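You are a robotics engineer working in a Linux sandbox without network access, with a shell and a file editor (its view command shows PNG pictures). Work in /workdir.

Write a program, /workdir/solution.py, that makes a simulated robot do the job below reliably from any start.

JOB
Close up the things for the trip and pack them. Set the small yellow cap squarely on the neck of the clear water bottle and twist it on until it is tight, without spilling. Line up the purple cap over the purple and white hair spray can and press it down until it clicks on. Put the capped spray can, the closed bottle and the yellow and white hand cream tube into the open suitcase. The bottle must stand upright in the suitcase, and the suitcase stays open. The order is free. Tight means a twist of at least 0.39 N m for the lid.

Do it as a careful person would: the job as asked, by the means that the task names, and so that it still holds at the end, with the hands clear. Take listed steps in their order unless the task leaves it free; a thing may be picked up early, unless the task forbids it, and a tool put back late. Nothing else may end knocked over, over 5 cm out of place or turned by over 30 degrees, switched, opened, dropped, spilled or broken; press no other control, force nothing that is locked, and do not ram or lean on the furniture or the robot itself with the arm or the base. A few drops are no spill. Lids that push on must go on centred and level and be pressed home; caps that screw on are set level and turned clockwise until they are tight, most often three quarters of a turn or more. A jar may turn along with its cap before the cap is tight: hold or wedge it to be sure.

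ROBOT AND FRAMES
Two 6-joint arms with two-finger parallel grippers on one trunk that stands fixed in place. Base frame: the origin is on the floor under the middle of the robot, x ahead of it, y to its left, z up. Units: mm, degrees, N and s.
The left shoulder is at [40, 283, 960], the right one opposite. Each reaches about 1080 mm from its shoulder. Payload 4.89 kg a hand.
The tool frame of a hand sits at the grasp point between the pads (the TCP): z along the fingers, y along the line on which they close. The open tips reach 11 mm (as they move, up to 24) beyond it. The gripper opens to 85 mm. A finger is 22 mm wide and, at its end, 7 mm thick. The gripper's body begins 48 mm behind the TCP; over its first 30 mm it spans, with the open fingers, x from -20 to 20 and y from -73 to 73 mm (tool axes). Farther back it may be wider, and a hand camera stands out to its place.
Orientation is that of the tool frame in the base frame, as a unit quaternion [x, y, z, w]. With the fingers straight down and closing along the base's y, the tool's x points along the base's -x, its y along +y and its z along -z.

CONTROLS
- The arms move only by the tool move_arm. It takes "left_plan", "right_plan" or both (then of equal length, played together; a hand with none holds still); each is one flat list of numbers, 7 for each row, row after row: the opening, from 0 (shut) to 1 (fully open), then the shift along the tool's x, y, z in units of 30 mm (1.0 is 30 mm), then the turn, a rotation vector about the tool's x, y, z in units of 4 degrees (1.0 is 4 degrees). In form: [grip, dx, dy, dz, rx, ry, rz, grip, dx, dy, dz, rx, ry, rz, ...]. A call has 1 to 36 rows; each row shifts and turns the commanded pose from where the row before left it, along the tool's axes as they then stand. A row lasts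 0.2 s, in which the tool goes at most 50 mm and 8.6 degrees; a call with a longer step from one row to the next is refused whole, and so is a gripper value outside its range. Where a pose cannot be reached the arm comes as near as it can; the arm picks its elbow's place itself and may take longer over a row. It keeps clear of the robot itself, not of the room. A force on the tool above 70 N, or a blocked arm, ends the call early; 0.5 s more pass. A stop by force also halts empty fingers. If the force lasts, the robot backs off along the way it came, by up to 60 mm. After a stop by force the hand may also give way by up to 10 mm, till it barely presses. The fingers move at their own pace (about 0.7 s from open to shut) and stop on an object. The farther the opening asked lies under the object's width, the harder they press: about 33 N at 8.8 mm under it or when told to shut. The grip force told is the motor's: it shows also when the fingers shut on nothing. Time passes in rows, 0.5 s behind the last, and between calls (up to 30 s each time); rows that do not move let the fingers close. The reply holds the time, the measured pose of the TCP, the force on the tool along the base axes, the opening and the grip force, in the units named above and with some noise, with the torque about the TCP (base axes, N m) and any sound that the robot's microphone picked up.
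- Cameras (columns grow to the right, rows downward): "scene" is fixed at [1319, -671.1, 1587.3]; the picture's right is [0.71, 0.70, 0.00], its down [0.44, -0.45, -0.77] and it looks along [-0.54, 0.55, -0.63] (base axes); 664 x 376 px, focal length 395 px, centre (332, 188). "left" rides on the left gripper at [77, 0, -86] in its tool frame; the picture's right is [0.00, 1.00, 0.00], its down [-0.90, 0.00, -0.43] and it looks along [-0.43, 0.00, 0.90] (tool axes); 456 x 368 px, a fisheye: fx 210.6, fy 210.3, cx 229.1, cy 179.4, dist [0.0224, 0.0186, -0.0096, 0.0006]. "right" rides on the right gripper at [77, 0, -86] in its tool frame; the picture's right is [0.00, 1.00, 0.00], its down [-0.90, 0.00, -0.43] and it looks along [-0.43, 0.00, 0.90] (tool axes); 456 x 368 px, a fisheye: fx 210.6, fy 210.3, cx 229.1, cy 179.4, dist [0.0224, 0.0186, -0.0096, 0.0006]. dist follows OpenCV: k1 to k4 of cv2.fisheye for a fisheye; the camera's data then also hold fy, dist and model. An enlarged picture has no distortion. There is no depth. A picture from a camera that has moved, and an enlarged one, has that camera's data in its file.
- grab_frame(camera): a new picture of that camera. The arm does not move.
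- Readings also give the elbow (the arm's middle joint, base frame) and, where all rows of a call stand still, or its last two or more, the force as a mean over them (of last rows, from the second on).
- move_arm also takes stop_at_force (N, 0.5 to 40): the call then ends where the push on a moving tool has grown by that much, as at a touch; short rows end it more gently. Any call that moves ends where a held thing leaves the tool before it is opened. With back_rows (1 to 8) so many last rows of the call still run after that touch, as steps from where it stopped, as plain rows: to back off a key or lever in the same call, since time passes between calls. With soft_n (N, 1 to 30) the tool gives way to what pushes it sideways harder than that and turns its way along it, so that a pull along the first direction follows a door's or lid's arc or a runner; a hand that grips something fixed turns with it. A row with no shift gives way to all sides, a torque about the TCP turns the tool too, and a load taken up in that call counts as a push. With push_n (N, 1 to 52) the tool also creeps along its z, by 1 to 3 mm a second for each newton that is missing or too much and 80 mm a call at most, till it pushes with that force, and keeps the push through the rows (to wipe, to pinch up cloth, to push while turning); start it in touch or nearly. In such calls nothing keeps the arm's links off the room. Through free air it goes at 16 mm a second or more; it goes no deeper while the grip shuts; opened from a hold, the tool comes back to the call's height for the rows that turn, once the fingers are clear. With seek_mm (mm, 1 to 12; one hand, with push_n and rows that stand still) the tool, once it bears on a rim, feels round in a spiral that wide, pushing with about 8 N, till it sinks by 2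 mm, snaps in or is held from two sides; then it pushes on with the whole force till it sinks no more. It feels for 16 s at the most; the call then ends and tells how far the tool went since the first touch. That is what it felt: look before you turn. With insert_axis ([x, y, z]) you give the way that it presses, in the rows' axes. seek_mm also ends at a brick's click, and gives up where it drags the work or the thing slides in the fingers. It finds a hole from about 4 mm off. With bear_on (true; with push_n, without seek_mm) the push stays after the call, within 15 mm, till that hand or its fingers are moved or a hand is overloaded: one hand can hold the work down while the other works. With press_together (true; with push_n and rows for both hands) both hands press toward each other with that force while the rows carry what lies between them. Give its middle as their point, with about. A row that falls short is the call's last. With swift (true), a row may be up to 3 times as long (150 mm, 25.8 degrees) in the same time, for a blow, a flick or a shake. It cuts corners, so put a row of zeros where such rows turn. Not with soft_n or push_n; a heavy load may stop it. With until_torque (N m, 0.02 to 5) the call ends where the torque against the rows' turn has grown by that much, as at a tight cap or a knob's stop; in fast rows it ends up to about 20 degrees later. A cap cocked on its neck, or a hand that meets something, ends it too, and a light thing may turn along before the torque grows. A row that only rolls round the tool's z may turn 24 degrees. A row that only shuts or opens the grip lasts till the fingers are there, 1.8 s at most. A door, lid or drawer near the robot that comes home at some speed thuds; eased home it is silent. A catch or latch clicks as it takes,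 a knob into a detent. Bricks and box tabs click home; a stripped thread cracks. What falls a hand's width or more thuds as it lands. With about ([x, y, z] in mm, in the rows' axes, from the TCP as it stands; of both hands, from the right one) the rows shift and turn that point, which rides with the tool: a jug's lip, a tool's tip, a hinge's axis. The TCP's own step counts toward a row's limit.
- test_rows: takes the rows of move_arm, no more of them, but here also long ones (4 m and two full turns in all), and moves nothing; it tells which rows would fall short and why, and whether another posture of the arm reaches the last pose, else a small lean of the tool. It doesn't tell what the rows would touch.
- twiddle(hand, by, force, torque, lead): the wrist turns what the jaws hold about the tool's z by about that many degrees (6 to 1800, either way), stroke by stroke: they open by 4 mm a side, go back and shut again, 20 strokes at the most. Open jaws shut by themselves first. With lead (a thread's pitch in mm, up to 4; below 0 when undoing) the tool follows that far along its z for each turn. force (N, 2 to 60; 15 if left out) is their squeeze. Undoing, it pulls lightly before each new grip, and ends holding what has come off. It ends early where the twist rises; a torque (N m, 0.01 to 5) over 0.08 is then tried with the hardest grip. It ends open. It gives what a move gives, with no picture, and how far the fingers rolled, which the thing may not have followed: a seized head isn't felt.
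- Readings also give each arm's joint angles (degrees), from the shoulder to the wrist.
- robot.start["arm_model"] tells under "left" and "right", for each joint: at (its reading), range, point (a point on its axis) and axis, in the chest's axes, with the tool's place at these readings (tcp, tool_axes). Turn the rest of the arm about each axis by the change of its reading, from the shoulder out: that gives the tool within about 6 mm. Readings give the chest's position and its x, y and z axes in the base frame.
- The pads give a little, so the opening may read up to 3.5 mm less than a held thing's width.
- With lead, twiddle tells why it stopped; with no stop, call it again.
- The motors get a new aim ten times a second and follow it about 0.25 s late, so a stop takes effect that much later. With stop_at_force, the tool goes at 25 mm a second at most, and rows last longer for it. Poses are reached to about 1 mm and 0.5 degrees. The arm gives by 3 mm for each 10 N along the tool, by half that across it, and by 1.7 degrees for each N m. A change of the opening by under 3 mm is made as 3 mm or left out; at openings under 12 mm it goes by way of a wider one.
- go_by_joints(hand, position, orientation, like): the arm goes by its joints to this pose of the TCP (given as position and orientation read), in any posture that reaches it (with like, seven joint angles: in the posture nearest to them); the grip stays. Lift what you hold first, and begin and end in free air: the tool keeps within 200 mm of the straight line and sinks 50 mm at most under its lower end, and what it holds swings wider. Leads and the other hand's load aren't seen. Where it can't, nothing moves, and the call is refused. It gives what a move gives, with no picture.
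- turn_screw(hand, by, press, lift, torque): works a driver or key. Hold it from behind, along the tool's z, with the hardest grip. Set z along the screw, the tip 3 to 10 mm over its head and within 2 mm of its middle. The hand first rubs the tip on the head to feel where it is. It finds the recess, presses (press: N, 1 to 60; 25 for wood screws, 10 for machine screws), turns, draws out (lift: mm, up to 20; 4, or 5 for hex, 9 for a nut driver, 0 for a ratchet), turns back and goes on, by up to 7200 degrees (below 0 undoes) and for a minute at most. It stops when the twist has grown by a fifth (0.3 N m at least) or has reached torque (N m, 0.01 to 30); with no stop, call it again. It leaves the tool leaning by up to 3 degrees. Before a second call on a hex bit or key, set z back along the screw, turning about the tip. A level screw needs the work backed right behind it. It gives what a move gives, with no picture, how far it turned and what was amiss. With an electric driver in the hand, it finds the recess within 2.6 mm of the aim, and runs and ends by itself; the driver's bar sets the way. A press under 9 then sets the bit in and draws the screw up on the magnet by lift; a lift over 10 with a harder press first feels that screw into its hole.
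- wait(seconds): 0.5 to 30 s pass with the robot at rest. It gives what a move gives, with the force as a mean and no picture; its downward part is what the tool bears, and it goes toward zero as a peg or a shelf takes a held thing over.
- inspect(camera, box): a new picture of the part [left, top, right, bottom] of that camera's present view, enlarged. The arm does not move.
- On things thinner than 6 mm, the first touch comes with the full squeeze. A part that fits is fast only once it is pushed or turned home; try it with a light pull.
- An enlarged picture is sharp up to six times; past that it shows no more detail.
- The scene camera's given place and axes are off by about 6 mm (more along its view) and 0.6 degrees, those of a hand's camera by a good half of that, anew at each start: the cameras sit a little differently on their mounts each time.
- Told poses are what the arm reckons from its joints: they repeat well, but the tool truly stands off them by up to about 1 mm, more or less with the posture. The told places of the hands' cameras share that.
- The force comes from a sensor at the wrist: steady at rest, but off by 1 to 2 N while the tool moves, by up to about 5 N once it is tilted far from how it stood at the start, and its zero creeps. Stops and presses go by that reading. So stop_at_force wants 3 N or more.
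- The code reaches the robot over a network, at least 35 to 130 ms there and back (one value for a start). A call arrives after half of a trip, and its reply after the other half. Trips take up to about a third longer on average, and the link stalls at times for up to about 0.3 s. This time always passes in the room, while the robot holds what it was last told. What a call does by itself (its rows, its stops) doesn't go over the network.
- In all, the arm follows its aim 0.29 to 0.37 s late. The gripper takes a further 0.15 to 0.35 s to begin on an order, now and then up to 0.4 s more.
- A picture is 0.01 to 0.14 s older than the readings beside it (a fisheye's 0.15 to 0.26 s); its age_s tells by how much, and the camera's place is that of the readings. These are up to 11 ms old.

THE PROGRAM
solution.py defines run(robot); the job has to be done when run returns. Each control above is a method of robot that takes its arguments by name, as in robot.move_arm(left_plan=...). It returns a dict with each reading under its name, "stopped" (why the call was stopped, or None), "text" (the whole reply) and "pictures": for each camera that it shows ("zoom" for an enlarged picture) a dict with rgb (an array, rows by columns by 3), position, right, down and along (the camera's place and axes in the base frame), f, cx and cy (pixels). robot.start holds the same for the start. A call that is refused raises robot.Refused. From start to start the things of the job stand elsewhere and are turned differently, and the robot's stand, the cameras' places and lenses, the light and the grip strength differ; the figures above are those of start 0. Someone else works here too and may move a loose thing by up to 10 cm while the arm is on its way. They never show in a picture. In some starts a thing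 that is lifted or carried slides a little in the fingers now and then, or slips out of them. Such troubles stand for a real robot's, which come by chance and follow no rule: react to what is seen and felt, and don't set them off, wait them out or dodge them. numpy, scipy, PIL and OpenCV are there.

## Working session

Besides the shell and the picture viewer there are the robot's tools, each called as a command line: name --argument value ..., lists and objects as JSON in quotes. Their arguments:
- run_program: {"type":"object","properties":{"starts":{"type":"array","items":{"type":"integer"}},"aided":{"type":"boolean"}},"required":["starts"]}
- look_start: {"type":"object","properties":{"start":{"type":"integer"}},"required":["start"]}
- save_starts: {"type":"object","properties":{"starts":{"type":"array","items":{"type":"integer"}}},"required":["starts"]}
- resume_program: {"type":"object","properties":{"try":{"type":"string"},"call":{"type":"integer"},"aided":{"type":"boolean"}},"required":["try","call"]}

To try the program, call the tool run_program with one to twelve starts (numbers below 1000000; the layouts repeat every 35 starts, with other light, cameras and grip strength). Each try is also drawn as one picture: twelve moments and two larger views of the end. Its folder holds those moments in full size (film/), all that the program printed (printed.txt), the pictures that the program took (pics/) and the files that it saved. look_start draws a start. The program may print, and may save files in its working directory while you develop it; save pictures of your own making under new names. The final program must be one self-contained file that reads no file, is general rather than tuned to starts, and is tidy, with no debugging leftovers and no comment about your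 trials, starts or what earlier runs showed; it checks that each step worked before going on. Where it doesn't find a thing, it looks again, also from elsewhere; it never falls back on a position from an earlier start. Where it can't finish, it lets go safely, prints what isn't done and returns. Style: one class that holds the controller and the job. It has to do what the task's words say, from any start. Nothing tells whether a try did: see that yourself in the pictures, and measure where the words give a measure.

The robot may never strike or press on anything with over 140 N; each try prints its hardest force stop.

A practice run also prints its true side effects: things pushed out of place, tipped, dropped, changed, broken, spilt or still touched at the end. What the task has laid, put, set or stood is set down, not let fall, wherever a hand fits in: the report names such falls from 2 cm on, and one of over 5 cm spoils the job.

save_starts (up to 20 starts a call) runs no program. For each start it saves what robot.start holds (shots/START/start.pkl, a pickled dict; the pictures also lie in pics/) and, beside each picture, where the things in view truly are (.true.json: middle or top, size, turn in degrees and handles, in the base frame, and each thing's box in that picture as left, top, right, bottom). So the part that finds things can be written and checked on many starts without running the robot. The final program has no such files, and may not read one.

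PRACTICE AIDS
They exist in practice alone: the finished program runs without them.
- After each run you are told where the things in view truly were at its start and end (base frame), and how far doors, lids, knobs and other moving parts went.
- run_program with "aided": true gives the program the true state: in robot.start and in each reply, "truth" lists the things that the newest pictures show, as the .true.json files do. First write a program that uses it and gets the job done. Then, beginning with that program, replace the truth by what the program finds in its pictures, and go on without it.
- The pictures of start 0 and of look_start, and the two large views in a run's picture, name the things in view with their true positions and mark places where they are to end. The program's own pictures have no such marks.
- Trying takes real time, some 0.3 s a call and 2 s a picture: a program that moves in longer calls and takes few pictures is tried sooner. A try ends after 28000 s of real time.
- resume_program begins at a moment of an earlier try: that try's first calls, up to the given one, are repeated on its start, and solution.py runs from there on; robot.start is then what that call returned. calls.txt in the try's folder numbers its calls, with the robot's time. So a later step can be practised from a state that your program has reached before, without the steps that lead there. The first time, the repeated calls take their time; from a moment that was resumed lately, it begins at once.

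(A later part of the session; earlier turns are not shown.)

```bash
cd /workdir && wc -l src/* && cat dev/build.sh && ls dev runs | tail -80
```

```text
  168 src/a_head.py
  398 src/b_motion.py
  539 src/c_vision.py
  559 src/d_skills.py
 1664 total
cd /workdir
case $1 in
aided) cat src/a_head.py src/b_motion.py src/c_vision.py src/d_skills.py dev/log.py dev/aided.py > solution.py;;
log) cat src/a_head.py src/b_motion.py src/c_vision.py src/d_skills.py dev/log.py dev/logrun.py > solution.py;;
exp) cat src/a_head.py src/b_motion.py src/c_vision.py src/d_skills.py dev/log.py dev/logrun.py dev/exp.py > solution.py;;
final) cat src/a_head.py src/b_motion.py src/c_vision.py src/d_skills.py > solution.py;;
esac
python3 -m py_compile solution.py
011_start2
011_start3
011_start5
011_start6
012_start0
012_start1
012_start2
012_start3
012_start5
012_start6
013_start3
014_start10
014_start11
014_start12
014_start13
014_start3
014_start7
014_start8
014_start9
015_start14
015_start15
015_start16
015_start17
015_start18
015_start19
015_start20
015_start21
015_start22
015_start23
015_start24
015_start25
016_start39
016_start4
019_start0
019_start1
019_start2
019_start3
020_start0
020_start1
020_start2
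020_start3
020_start5
020_start6
021_start0
021_start1
021_start2
021_start3
021_start5
021_start6
022_start10
022_start11
022_start12
022_start13
022_start5
022_start7
022_start8
022_start9
023_start12
023_start13
023_start47
023_start48
024_start224
024_start225
024_start226
024_start227
024_start228
024_start229
024_start230
024_start231
024_start232
024_start233
024_start234
024_start235
025_start1
025_start2
025_start7
026_start16
026_start39
026_start7
026_start74
```

```bash
cd /workdir && cat src/a_head.py src/b_motion.py
```

```text
"""Close the water bottle and the spray can, then pack them and the hand cream into the suitcase.

Lengths are in mm, angles in degrees, all in the base frame.  The jaws always close along a level
line, so a pose of a hand is five numbers: x, y, z, heading and tilt.  With tilt 0 the fingers point
straight down; a positive tilt swings their tips toward the heading.
"""
from collections import Counter
from functools import partial
from itertools import islice, product
from types import SimpleNamespace as Record

import cv2
import numpy as np
from scipy.sparse.csgraph import dijkstra
from scipy.spatial import KDTree
from scipy.spatial.transform import Rotation

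SIDE = {"left": -1, "right": 1}
UP = np.array([0.0, 0.0, 1.0])
ALL_ROUND = np.arange(-180.0, 180.0, 12.0)   # the headings that are tried
TABLE = 780.0          # height of the table's top
STAND_FRONT = 200.0    # hands and wrists stay ahead of the robot's own stand
MAST_RADIUS = 25.0     # the mast in the middle of that stand
WRIST_SWING = (8, 146)  # range of the wrist's middle joint that keeps the hand off its own arm
MARGIN = 10.0          # least gap between an arm and anything it is not meant to touch
OPEN = 85.0            # widest opening of the jaws
BACK_OFF = 80.0        # length of the straight way in to a grasp, and out of it
SAG = 20.0             # room kept under a carried thing
MOVED = 25.0           # a thing found further than this from its place has been moved
FAINT, PLAIN = 0.14, 0.22  # scores from which a thing counts as seen, and as seen beyond doubt
PATIENCE = 6           # a step is given up after so many failures; a collision counts as half of them
TIGHT = 0.44           # least twist that is taken for tight (N m); the job asks for 0.39

# The suitcase in its own frame: x from the hasps to the hinge, y along the hinge, z above the table.
CASE = Record(inner=np.array([159.0, 244.0]), outer=np.array([165.0, 250.0]), floor=6.0, rim=125.0,
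              hinge=168.0, lid_length=333.0, lid_depth=42.0, lid_angle=102.0, strap=165.0)

COVERS = {"bottle": "lid", "can": "cap"}   # the small yellow cap is called the lid throughout
BERTHS = {"bottle": -150.0, "can": 0.0, "tube": 150.0}   # preferred place in it, left of its middle

# Each thing as a stack of cylinders (from, to, radius) along its axis, measured from its foot.
# They are sought in this order, the most telling first.
SHAPES = {
    "cap": [(0, 43, 24)],
    "tube": [(0, 70, 21), (70, 140, 27)],
    "bottle": [(0, 140, 32), (140, 165, 28), (165, 190, 21), (190, 217, 16)],
    "can": [(0, 123, 24), (123, 166, 24)],
    "lid": [(0, 13, 16)],
}
# What else stands about, as rounded rods: colours, the ends (along, up) and the radius.
FIXTURES = {
    "iron": [("teal", (-105, 30), (-40, 38), 28), ("teal", (-20, 36), (90, 36), 50),
             ("white", (-55, 132), (105, 132), 21), ("white", (-72, 70), (-60, 125), 20)],
    "wash bag": [("pink", (-62, 48), (62, 48), 50)],
    "mister": [("white", (0, 30), (0, 110), 30), ("yellow", (0, 170), (-20, 180), 18),
               ("white", (-30, 208), (30, 208), 16)],
}
LID_ON_THREAD = 206.5  # height of the lid's lower edge on the bottle where the thread begins
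NECK_TOP = 213.0
CAP_SEATED = 122.5     # height of the cap's lower edge on the can once it is home
BUTTON_TOP = 158.0

# Ways to take a thing: height of the pinch on its axis, how far the pinch lies beyond the TCP,
# its width there, and the tilts of the hand while the thing is upright.  The best come first.
GRASPS = {
    "lid": [(7.5, 17, 32, (0,)), (12, 17, 32, (25, -25))],
    "cap": [(30, 13, 48, (0,)), (30, 11, 48, (30, -30, 45))],
    "closed bottle": [(208, 9, 32, (50, 40, 60, -50, 25, 0))],
    "bottle": [(92, 5, 64, (62, 72, 55))],
    "closed can": [(108, 10, 48, (55, 62)), (143, 10, 48, (50, 40, 60, -50, 25, 0))],
    "can": [(98, 10, 48, (55, 65, -55))],
    "tube": [(104, 10, 57, (50, 40, 60, -50, 25, 0))],
}
# The same for things that lie on their side and are stood up again.
LYING_GRASPS = {
    "lid": [(15, 15, 32, (45, -45, -52, 38))],
    "cap": [(26, 12, 48, (45, -45, -55, 35))],
    "bottle": [(92, 5, 64, (62, -62, 72))],
    "can": [(85, 8, 48, (60, -60, 70))],
    "tube": [(38, 12, 41, (62, -62, 50, -50))],
}
LAYING_TILTS = (90, -90, 115, -115, -130)   # for first moving them, still lying, to where there is room
# A cap that lies upside down is first laid on its side.
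UPTURNED_GRASPS = {
    "lid": [(-2, 15, 32, (135, -135))],
    "cap": [(17, 12, 48, (135, -135))],
}

# Colours as a hue with its tolerance and a range of saturation, in the plane of log R/G and log B/G.
COLOURS = {
    "yellow": (-82, 17, 0.42, 9), "purple": (66, 22, 0.33, 9), "violet": (62, 24, 0.24, 1.3),
    "plum": (55, 33, 0.17, 1.2), "mauve": (47, 26, 0.09, 0.3), "pink": (31, 13, 0.25, 0.6),
    "green": (-145, 35, 0.2, 9), "teal": (163, 25, 0.17, 9), "brown": (-33, 17, 0.36, 1.2),
    "wood": (-58, 20, 0.13, 0.5), "white": (0, 360, -1, 0.13), "pale": (0, 360, -1, 0.17),
}
WOOD = (0.11, -0.18)   # the table's place in that plane; the cameras' colours are balanced by it
# What the things look like, part by part: colours, weight, the share of the part that must have
# these colours, and its cross-sections from the lowest up, each as (height, half width, half thickness).
# A part without weight serves only to tell the thing from others.
LABEL = (60, 31.4, 31.4), (115, 31.4, 31.4)
CAN_BODY = (3, 23.4, 23.4), (116, 23.4, 23.4)
CAP_BODY = (0, 24, 24), (38, 22.5, 22.5)
LOOKS = {
    "lid": [("yellow", 1, 0.3, (0, 16, 16), (10.5, 15.3, 15.3))],
    "cap": [("purple plum", 1, 0.4, *CAP_BODY), ("purple", 0, 0.4, *CAP_BODY)],
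    "bottle": [("white green", 3, 0.5, *LABEL), ("yellow", 1, 0.1, (197.5, 16, 16), (202, 16, 16))],
    "closed bottle": [("white green", 2, 0.5, *LABEL), ("yellow", 2, 0.3, (197.5, 16, 16), (216, 15.5, 15.5))],
    "can": [("plum pale", 3, 0.5, *CAN_BODY), ("violet", 0, 0.08, *CAN_BODY),
            ("white", 1, 0.4, (141, 12, 12), (158, 10.2, 10.2))],
    "closed can": [("plum pale", 2, 0.5, *CAN_BODY), ("purple", 3, 0.4, (122, 24, 24), (163, 22.5, 22.5))],
    "tube": [("yellow", 1, 0.35, (0, 19, 19), (24, 19.5, 19.5)),
             ("yellow white", 2, 0.5, (0, 19, 19), (24, 20, 20), (55, 22, 18), (90, 26, 11), (120, 29, 3), (139, 30, 1)),
             ("white", 1, 0.55, (65, 23, 16), (90, 26, 11), (120, 29, 3))],
    "top of bottle": [("yellow", 1, 0, (200.5, 16, 16), (202, 16, 16))],
    "top of can": [("white", 2, 0, (138, 16, 16), (139, 16, 16)),
                   ("white", 1, 0.1, (141, 10.2, 10.2), (158, 10.2, 10.2))],
}


def wrap(angle):
    return (angle + 180.0) % 360.0 - 180.0


def unit(vector):
    return vector / (np.linalg.norm(vector, axis=-1, keepdims=True) + 1e-9)


def level(heading):
    """Level unit vectors at these headings."""
    angle = np.radians(heading)
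    return np.stack([np.cos(angle), np.sin(angle), np.zeros_like(angle)], -1)


def bearing(vector):
    return np.degrees(np.arctan2(vector[..., 1], vector[..., 0]))


def tool_axes(poses):
    """The tool's x, y and z axes at these poses."""
    ahead, tilt = level(poses[..., 3]), np.radians(poses[..., 4:5])
    return (-np.cos(tilt) * ahead - np.sin(tilt) * UP, level(poses[..., 3] + 90.0),
            np.sin(tilt) * ahead - np.cos(tilt) * UP)


def shifted(poses, offset):
    moved = np.array(poses, float)
    moved[..., :3] += offset
    return moved


def backed_off(poses, distance=BACK_OFF):
    return shifted(poses, -distance * tool_axes(poses)[2])


def grid(*ranges):
    return np.stack(np.meshgrid(*ranges, indexing="ij"), -1).reshape(-1, len(ranges))


def ramp(values, width):
    """A soft step from 0 to 1 round zero."""
    return np.clip(0.5 + values / width, 0, 1)


def tip_reach(width):
    """How far the finger tips reach beyond the TCP at this opening."""
    return np.interp(width, [0, 32, 48, 60, 85], [23.5, 23.2, 21.0, 18.7, 10.5])


class Packer:
    """Controller and job.  A step that goes wrong raises RuntimeError; the job then looks again."""

    def __init__(self, robot):
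        self.robot = robot
        self.reading = robot.start
        self.random = np.random.default_rng(0)
        self.links = {hand: self.measure_links(hand) for hand in SIDE}
        self.cameras = {hand: self.measure_camera(hand) for hand in SIDE}
        self.pose = {hand: self.measured_pose(hand) for hand in SIDE}
        self.opening = {hand: OPEN for hand in SIDE}
        self.load = {hand: None for hand in SIDE}
        self.things = {}
        self.case = None
        self.fixtures = set()
        self.rods = []
        self.bare_table = np.zeros((0, 3))
        self.covered = set()    # the bottle or the can, once its cap sits on it
        self.closed = set()     # and once that cap is tight or has clicked
        self.stowed = set()     # seen safe in the suitcase
        self.dropped = set()    # slipped out of the jaws, and not set down since
        self.calibrated = set()
        self.alarms = []
        self.failures = Counter()
        self.margin = MARGIN
        self.berths = {}

    # ------------------------------------------------------------------ the arms and the room

    def measure_links(self, hand):
        model = self.robot.start["arm_model"][hand]
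        points, axes = np.array(model["point"]), np.array(model["axis"])

        def apart(first, second):
            return np.linalg.norm(np.cross(points[second] - points[first], axes[second]))

        limits = np.delete(model["range"], 2, axis=0)
        limits[4] = WRIST_SWING
        return Record(base=points[0] + self.robot.start["chest position"], upper=apart(1, 3),
                      fore=apart(3, 4), wrist=apart(5, 6), offset=abs((points[5] - points[0]) @ axes[1]),
                      tool=abs((model["tcp"] - points[5]) @ axes[6]), limits=limits)

    def measured(self, hand):
        return (np.array(self.reading[hand + "_position"], float),
                Rotation.from_quat(self.reading[hand + "_orientation"]))

    def measured_pose(self, hand):
        position, rotation = self.measured(hand)
        _, y, z = rotation.as_matrix().T
        heading = self.unwound(hand, position, bearing(y) - 90.0)
        return np.array([*position, heading, np.degrees(np.arctan2(z @ level(heading), -z[2]))])

    def facing(self, hand, positions):
        """Heading of the arm's own plane when its wrist is over these places."""
        links = self.links[hand]
        way = positions[..., :3] - links.base
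        radius = np.maximum(np.hypot(way[..., 0], way[..., 1]), links.offset)
        return bearing(way) - SIDE[hand] * np.degrees(np.arcsin(links.offset / radius))

    def unwound(self, hand, positions, headings):
        """The same headings, written so that the wrist need not pass its stop between them."""
        facing = self.facing(hand, positions)
        return facing + wrap(headings - facing)

    def hand_balls(self, width):
        """Balls (x, y, z, radius) that fill the hand, in the tool frame; the first four are the pads."""
        half, tip = width / 2, tip_reach(width)
        finger = [(half + 3, tip - 11, 11), (half + 6, tip - 30, 12), (half + 12, tip - 50, 16),
                  (0.8 * half + 20, tip - 72, 20), (0.8 * half + 18, tip - 92, 20), (20, -70, 22)]
        balls = [(0, side * y, z, radius) for y, z, radius in finger for side in (-1, 1)]
        balls += [(0, 0, z, 42) for z in (-112, -145, -178, -210, -242, -266)]
        return np.array(balls + [(80, 0, -95, 21), (55, 0, -112, 18), (-48, 0, -106, 23)], float)

    def posture(self, hand, poses, width):
        """Inverse kinematics: joint angles, room left to the limits, and balls that fill hand and arm."""
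        links, side = self.links[hand], SIDE[hand]
        x, y, z = tool_axes(poses)
        wrist = poses[:, :3] - links.tool * z
        facing = self.facing(hand, wrist)
        ahead, inward = level(facing), side * level(facing + 90.0)
        stub = unit(np.cross(z, side * inward))
        way = wrist - links.wrist * stub - links.base
        out, high = (way * ahead).sum(-1), way[:, 2]
        reach = np.hypot(out, high)
        elbow = np.arccos(np.clip((reach ** 2 - links.upper ** 2 - links.fore ** 2)
                                  / (2 * links.upper * links.fore), -1, 1))
        shoulder = np.arctan2(out, high) - np.arctan2(links.fore * np.sin(elbow),
                                                      links.upper + links.fore * np.cos(elbow))
        pitch = shoulder + elbow + np.arctan2(stub[:, 2], (stub * ahead).sum(-1))
        swing = np.arccos((z * inward).sum(-1))
        roll = side * np.arctan2((np.cross(x, stub) * z).sum(-1), -(stub * x).sum(-1))
        joints = np.column_stack([side * facing, np.degrees([shoulder, elbow, pitch, swing, roll]).T])
        room = np.minimum(joints - links.limits[:, 0], links.limits[:, 1] - joints).min(1) * 2
        room = np.minimum(room, links.upper + links.fore + 3 - reach)

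        knee = links.base + links.upper * (np.sin(shoulder)[:, None] * ahead + np.cos(shoulder)[:, None] * UP)
        end = links.base + out[:, None] * ahead + high[:, None] * UP
        arm = [(end + links.offset * inward + k * stub, 46) for k in (-20, 20, 55)]
        arm += [(end + k * inward, 47) for k in (-20, 25, 75)]
        arm += [(knee + k * (end - knee), 46) for k in np.linspace(0.14, 0.86, 6)]
        arm += [(knee + k * inward, 62) for k in (0, 75, 150)]
        arm += [(links.base + k * (knee - links.base) + 138 * inward, 58) for k in np.linspace(0, 0.85, 6)]
        balls = self.hand_balls(width)
        centres = np.concatenate([self.carried(poses, balls), np.stack([c for c, _ in arm], 1)], 1)
        return joints, room, centres, np.r_[balls[:, 3], [radius for _, radius in arm]]

    def carried(self, poses, points):
        """Where points of the tool frame are at these poses."""
        return poses[:, None, :3] + points[:, :3] @ np.stack(tool_axes(poses), 1)

    def case_axes(self):
        return np.array([level(self.case.yaw), level(self.case.yaw + 90.0), UP])

    def lid_axes(self):
        """Outward, along the hinge and up the suitcase's lid, in the suitcase's frame."""
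        return Rotation.from_euler("y", CASE.lid_angle - 90.0, degrees=True).as_matrix().T

    def to_case(self, points):
        return (points - self.case.centre) @ self.case_axes().T

    def over_case(self, points, spare=0.0):
        return (np.abs(self.to_case(points)[..., :2]) < CASE.inner + spare).all(-1)

    def length(self, thing):
        return SHAPES[thing.name][-1][1]

    def radius(self, thing):
        return max(radius for _, _, radius in SHAPES[thing.name])

    def middle(self, thing):
        return thing.foot + thing.axis * self.length(thing) / 2

    def upright(self, thing):
        return thing.axis[2] > 0.9

    def lying(self, thing):
        return abs(thing.axis[2]) < 0.9

    def upturned(self, thing):
        return thing.axis[2] < -0.9

    def turn_ends(self, thing):
        """Note that the thing's foot is where its top was taken to be."""
        thing.foot, thing.axis = thing.foot + self.length(thing) * thing.axis, -thing.axis

    def balls(self, name, foot, axis):
        """Balls (x, y, z, radius) that fill a thing."""
        return np.array([(*(foot + height * axis), 1.1 * radius) for low, high, radius in SHAPES[name]
                         for height in np.arange(low + min(radius, high - low) / 2, high, 0.8 * radius)])

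    def gap_to_case(self, points):
        def box(local, centre, half):
            over = np.abs(local - centre) - half
            return np.linalg.norm(np.maximum(over, 0), axis=-1) + np.minimum(over.max(-1), 0)

        local = self.to_case(points)
        (deep, wide), rim = CASE.outer, CASE.rim / 2
        lid = np.array([CASE.lid_depth / 2, 0, CASE.lid_length / 2])
        mirrored = np.abs(local)
        return np.min([box(mirrored, (deep - 3, 0, rim), (4, wide, rim)),
                       box(mirrored, (0, wide - 3, rim), (deep, 4, rim)),
                       box(local, (-deep - 28, 160, 95), (30, 20, 14)),
                       box(local, (-deep - 28, -160, 95), (30, 20, 14)),
                       box(local, (-deep - 22, 0, 60), (24, 72, 14)),
                       box((local - (CASE.hinge, 0, CASE.rim)) @ self.lid_axes().T, lid, lid + (5, wide, 12))], 0)

    def gap_to_thing(self, points, thing):
        way = points - thing.foot
        along = way @ thing.axis
        aside = np.linalg.norm(way - along[..., None] * thing.axis, axis=-1)
        return np.min([np.hypot(np.maximum(aside - radius, 0),
                                np.maximum(np.maximum(low - along, along - high), 0))
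                       for low, high, radius in SHAPES[thing.name]], 0)

    def obstacles(self, *but):
        held = [load.name for load in self.load.values() if load]
        return [thing for name, thing in self.things.items() if name not in held and name not in but]

    def gap_to_room(self, points, *but):
        gaps = [self.gap_to_thing(points, thing) for thing in self.obstacles(*but)]
        for start, end, radius in self.rods:
            share = np.clip((points - start) @ (end - start) / np.sum((end - start) ** 2), 0, 1)
            gaps.append(np.linalg.norm(points - start - share[..., None] * (end - start), axis=-1) - radius)
        if self.case:
            gaps.append(self.gap_to_case(points))
        return np.min(gaps, 0) if gaps else np.full(points.shape[:-1], np.inf)

    def clearance(self, hand, poses, width, load=None, target=None, other=None):
        """Least gap at each pose, to the room, the robot itself and the limits of the joints.

        The pads may touch the thing named by target; other is the other hand's (pose, opening).
        """
        poses = np.atleast_2d(poses)
        _, room, centres, radii = self.posture(hand, poses, width)
        in_hand = len(self.hand_balls(width))
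        over_table = centres[..., 2] - TABLE - radii
        gaps = [room, over_table[:, 4:].min(1), over_table[:, :4].min(1) + 40,
                centres[:, :in_hand + 6, 0].min(1) - STAND_FRONT,
                (np.hypot(centres[..., 0], centres[..., 1]) - radii).min(1) - MAST_RADIUS]
        own = np.linalg.norm(centres[:, :in_hand, None] - centres[:, None, in_hand + 6:], axis=-1)
        gaps.append((own - radii[:in_hand, None] - radii[in_hand + 6:]).min((1, 2)))
        if target in self.things and not load:
            gaps.append((self.gap_to_thing(centres[:, 4:in_hand], self.things[target])
                         - radii[4:in_hand]).min(1) * 3 + MARGIN + 3)
        if load:
            centres = np.concatenate([centres, self.carried(poses, load.balls)], 1)
            radii = np.r_[radii, load.balls[:, 3]]
        gaps.append((self.gap_to_room(centres, target, load and load.name) - radii).min(1))
        mate = self.mate(hand)
        pose, opening = other or (self.pose[mate], self.gape(mate))
        _, _, theirs, their_radii = self.posture(mate, pose[None], opening)
        squares = (centres ** 2).sum(-1)[..., None] + (theirs[0] ** 2).sum(-1) - 2 * centres @ theirs[0].T
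        gaps.append((np.sqrt(np.maximum(squares, 0)) - radii[:, None] - their_radii).min((1, 2)) - MARGIN)
        return np.min(gaps, 0)

    def gape(self, hand):
        """How far the jaws stand apart."""
        return self.load[hand].grasp.width if self.load[hand] else self.opening[hand]

    def mate(self, hand):
        return "left" if hand == "right" else "right"

    # ------------------------------------------------------------------ moving

    def between(self, start, goal):
        change = goal - start
        count = 2 + int(max(np.linalg.norm(change[:3]) / 15, np.abs(change[3:]).max() / 6))
        return np.linspace(start, goal, count)

    def route(self, hand, start, goal, width, load=None, via=()):
        """Corner poses of a free way from start to goal, or None."""
        if self.clearance(hand, goal, width, load)[0] < 0:
            return None
        nodes = [start, goal, *via]
        for end in (start, goal):
            toward_base = unit((self.links[hand].base - end[:3]) * (1, 1, 0))
            for rise in (40, 90, 140, 200, 270, 350):
                nodes += [shifted(end, rise * UP + back * toward_base) for back in (0, 70, 180)]
        for share in self.random.uniform(0, 1, 70):
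            node = shifted(start + share * (goal - start), self.random.uniform((-220, -220, 0), (90, 220, 260)))
            node[3] += self.random.uniform(-30, 30)
            nodes.append(node)
        way = self.best_way(hand, np.array(nodes), width, load, 150)
        trail = self.explore(hand, start, goal, width, load) if way is None else None
        return way if trail is None else self.best_way(hand, np.r_[[start, goal], trail], width, load, 600)

    def explore(self, hand, start, goal, width, load):
        """Poses along some free way, however winding, from two random trees that grow together; or None."""
        weights = np.array([1, 1, 1, 3, 3])
        low, high = np.minimum(start, goal) - (300, 350, 0, 70, 50), np.maximum(start, goal) + (100, 350, 450, 70, 25)
        trees = [Record(poses=end[None], trails=[[]]) for end in (start, goal)]
        for _ in range(100):
            tree, other = trees = trees[::-1]
            aims = np.r_[self.random.uniform(low, high, (30, 5)), other.poses[-10:]]
            distances, nearest = KDTree(tree.poses * weights).query(aims * weights)
            steps = (aims - tree.poses[nearest]) * (50 / np.maximum(distances, 50))[:, None]
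            poses = np.linspace(tree.poses[nearest], tree.poses[nearest] + steps, 4)
            gaps = self.clearance(hand, poses.reshape(-1, 5), width, load).reshape(4, -1)
            for index in np.flatnonzero(gaps.min(0) >= np.minimum(gaps[0], self.margin + 2)):
                tree.poses = np.r_[tree.poses, poses[-1:, index]]
                tree.trails.append(tree.trails[nearest[index]] + [poses[-1, index]])
                if index >= 30 and distances[index] <= 50:
                    return np.array(tree.trails[-1] + other.trails[index - len(aims)])
        return None

    def best_way(self, hand, nodes, width, load, tries):
        """The best free way from the first of these poses to the second by the others.  Empty hands keep high."""
        gaps = self.clearance(hand, nodes, width, load)
        usable = np.r_[True, True, gaps[2:] >= self.margin - 2]
        nodes, gaps = nodes[usable], gaps[usable]

        change = nodes[:, None] - nodes
        across = np.hypot(change[..., 0], change[..., 1]) + 1.5 * np.abs(change[..., 3:]).sum(-1)
        low = np.clip((TABLE + 270 - np.minimum(nodes[:, None, 2], nodes[:, 2])) / 50, 0, 3)
        cost = np.hypot(across * (1 + (0 if load else low)), change[..., 2]) + 25
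        tight = np.maximum(30 - gaps, 0)
        cost += 6.0 * (tight[:, None] + tight)
        checked, found = set(), None
        for _ in range(tries):
            lengths, following = dijkstra(cost, indices=1, return_predecessors=True)
            if not np.isfinite(lengths[0]):
                break
            path = [0]
            while path[-1] != 1:
                path.append(following[path[-1]])
            for a, b in zip(path, path[1:]):
                if (a, b) not in checked:
                    checked |= {(a, b), (b, a)}
                    poses = self.between(nodes[a], nodes[b])
                    along = self.clearance(hand, poses, width, load)
                    jump = np.abs(np.diff(self.posture(hand, poses, width)[0], axis=0)).max()
                    free = along.min() >= min(self.margin, gaps[a] - 2, gaps[b] - 2) and jump < 40
                    cost[a, b] = cost[b, a] = cost[a, b] + (3 * np.maximum(30 - along, 0).sum() if free else np.inf)
            length = cost[path[:-1], path[1:]].sum()
            if length < (found[0] if found else np.inf):
                found = length, nodes[path[1:]]
            if found and found[0] < 1.15 * lengths[0]:
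                break
        return found[1] if found else None

    def send(self, hand, rows, **options):
        """Play rows of (shift in mm, turn in degrees); tells why the arm stopped early, if it did."""
        heard = ""
        for first in range(0, len(rows), 36):
            plan = [float(value) for row in rows[first:first + 36]
                    for value in (self.opening[hand] / OPEN, *np.divide(row, (30, 30, 30, 4, 4, 4)))]
            self.reading = self.robot.move_arm(**{hand + "_plan": plan}, **options)
            heard += self.reading["text"]
            if self.reading["stopped"]:
                break
        for moved in (SIDE if self.reading["stopped"] else [hand]):
            self.pose[moved] = self.measured_pose(moved)
        return Record(stopped=self.reading["stopped"], text=heard)

    def rows_through(self, hand, poses):
        position, rotation = self.measured(hand)
        rows = []
        for pose in poses:
            following = Rotation.from_matrix(np.column_stack(tool_axes(pose)))
            rows.append([*rotation.inv().apply(pose[:3] - position),
                         *(rotation.inv() * following).as_rotvec(degrees=True)])
            position, rotation = pose[:3], following
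        return rows

    def move(self, hand, corners, pace=None, **options):
        """Go through these poses in straight lines, easing in and out of each; pace is in mm a row."""
        pace = pace or (26 if self.load[hand] else 44)
        poses, start = [], self.pose[hand]
        for goal in np.atleast_2d(corners):
            change = goal - start
            rolling = abs(start[4]) + abs(goal[4]) < 1 and np.linalg.norm(change[:3]) < 2
            rows = max(np.linalg.norm(change[:3]) / pace, np.hypot(*change[3:]) / (18 if rolling else 7))
            easing = 4 if self.load[hand] else 2
            count = int(np.ceil(rows + min(easing - 1, rows)))
            steps = np.minimum(np.minimum(np.arange(count) + 1, count - np.arange(count)), easing)
            if rolling and abs(change[3]) > 8:
                start, change = np.r_[goal[:3], start[3], goal[4]], change * (0, 0, 0, 1, 0)
                poses.append(start)
            poses += list(start + np.cumsum(steps)[:, None] / steps.sum() * change)
            start = goal
        stopped = self.send(hand, self.rows_through(hand, poses), **options).stopped
        if stopped:
            raise RuntimeError(f"the {hand} arm stopped: {stopped}")
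        if np.abs(self.pose[hand] - start).max() > 3.5:
            self.send(hand, self.rows_through(hand, np.linspace(self.pose[hand], start, 4)[1:]), stop_at_force=15)
        if np.abs(self.pose[hand] - start).max() > 4:
            raise RuntimeError(f"the {hand} arm fell short")
        self.pose[hand] = np.array(start)

    def find_way(self, hand, goal, via=(), attempts=6):
        """Corner poses of a free way from where the hand is, or None."""
        start, width = self.pose[hand], self.gape(hand)
        ways = (self.route(hand, start, goal, width, self.load[hand], via) for _ in range(attempts))
        return next((way for way in ways if way is not None), None)

    def travel(self, hand, goal, via=()):
        way = self.find_way(hand, goal, via)
        if way is None:
            raise RuntimeError(f"no free way for the {hand} arm")
        self.move(hand, way)

    def settle(self, hand, goal):
        """Come to a pose within a fraction of a millimetre."""
        self.move(hand, goal, pace=15)
        for _ in range(3):
            if np.linalg.norm(self.measured(hand)[0] - goal[:3]) < 0.45:
                break
            self.move(hand, goal)

    def lower(self, hand, distance, force=4.0, pace=2.0):
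        """Go straight down until something bears; tells whether something did."""
        count = int(np.ceil(distance / pace))
        step = self.measured(hand)[1].inv().apply(-UP * distance / count)
        result = self.send(hand, [[*step, 0, 0, 0]] * count, stop_at_force=force)
        if result.stopped and "as much as was asked" not in result.stopped:
            raise RuntimeError(f"the {hand} arm stopped: {result.stopped}")
        return result

    def set_jaws(self, hand, width):
        """Ask for an opening; tells the opening reached."""
        pose = self.pose[hand]
        self.opening[hand] = float(np.clip(width, 0, OPEN))
        self.send(hand, [[0] * 6])
        self.pose[hand] = pose
        return self.reading[hand + "_gripper_width"]

    def rest_pose(self, hand):
        return np.array([490.0, -SIDE[hand] * 400.0, TABLE + 420, SIDE[hand] * 22.0, 28.0])

    def lookout(self, hand):
        return np.array([590.0, -SIDE[hand] * 170.0, TABLE + 550, 0.0, 22.0])

    def go_to(self, hand, goal):
        if np.abs(self.pose[hand] - goal).max() > 5:
            self.travel(hand, goal)

    def rest(self, hand):
        self.go_to(hand, self.rest_pose(hand))
```

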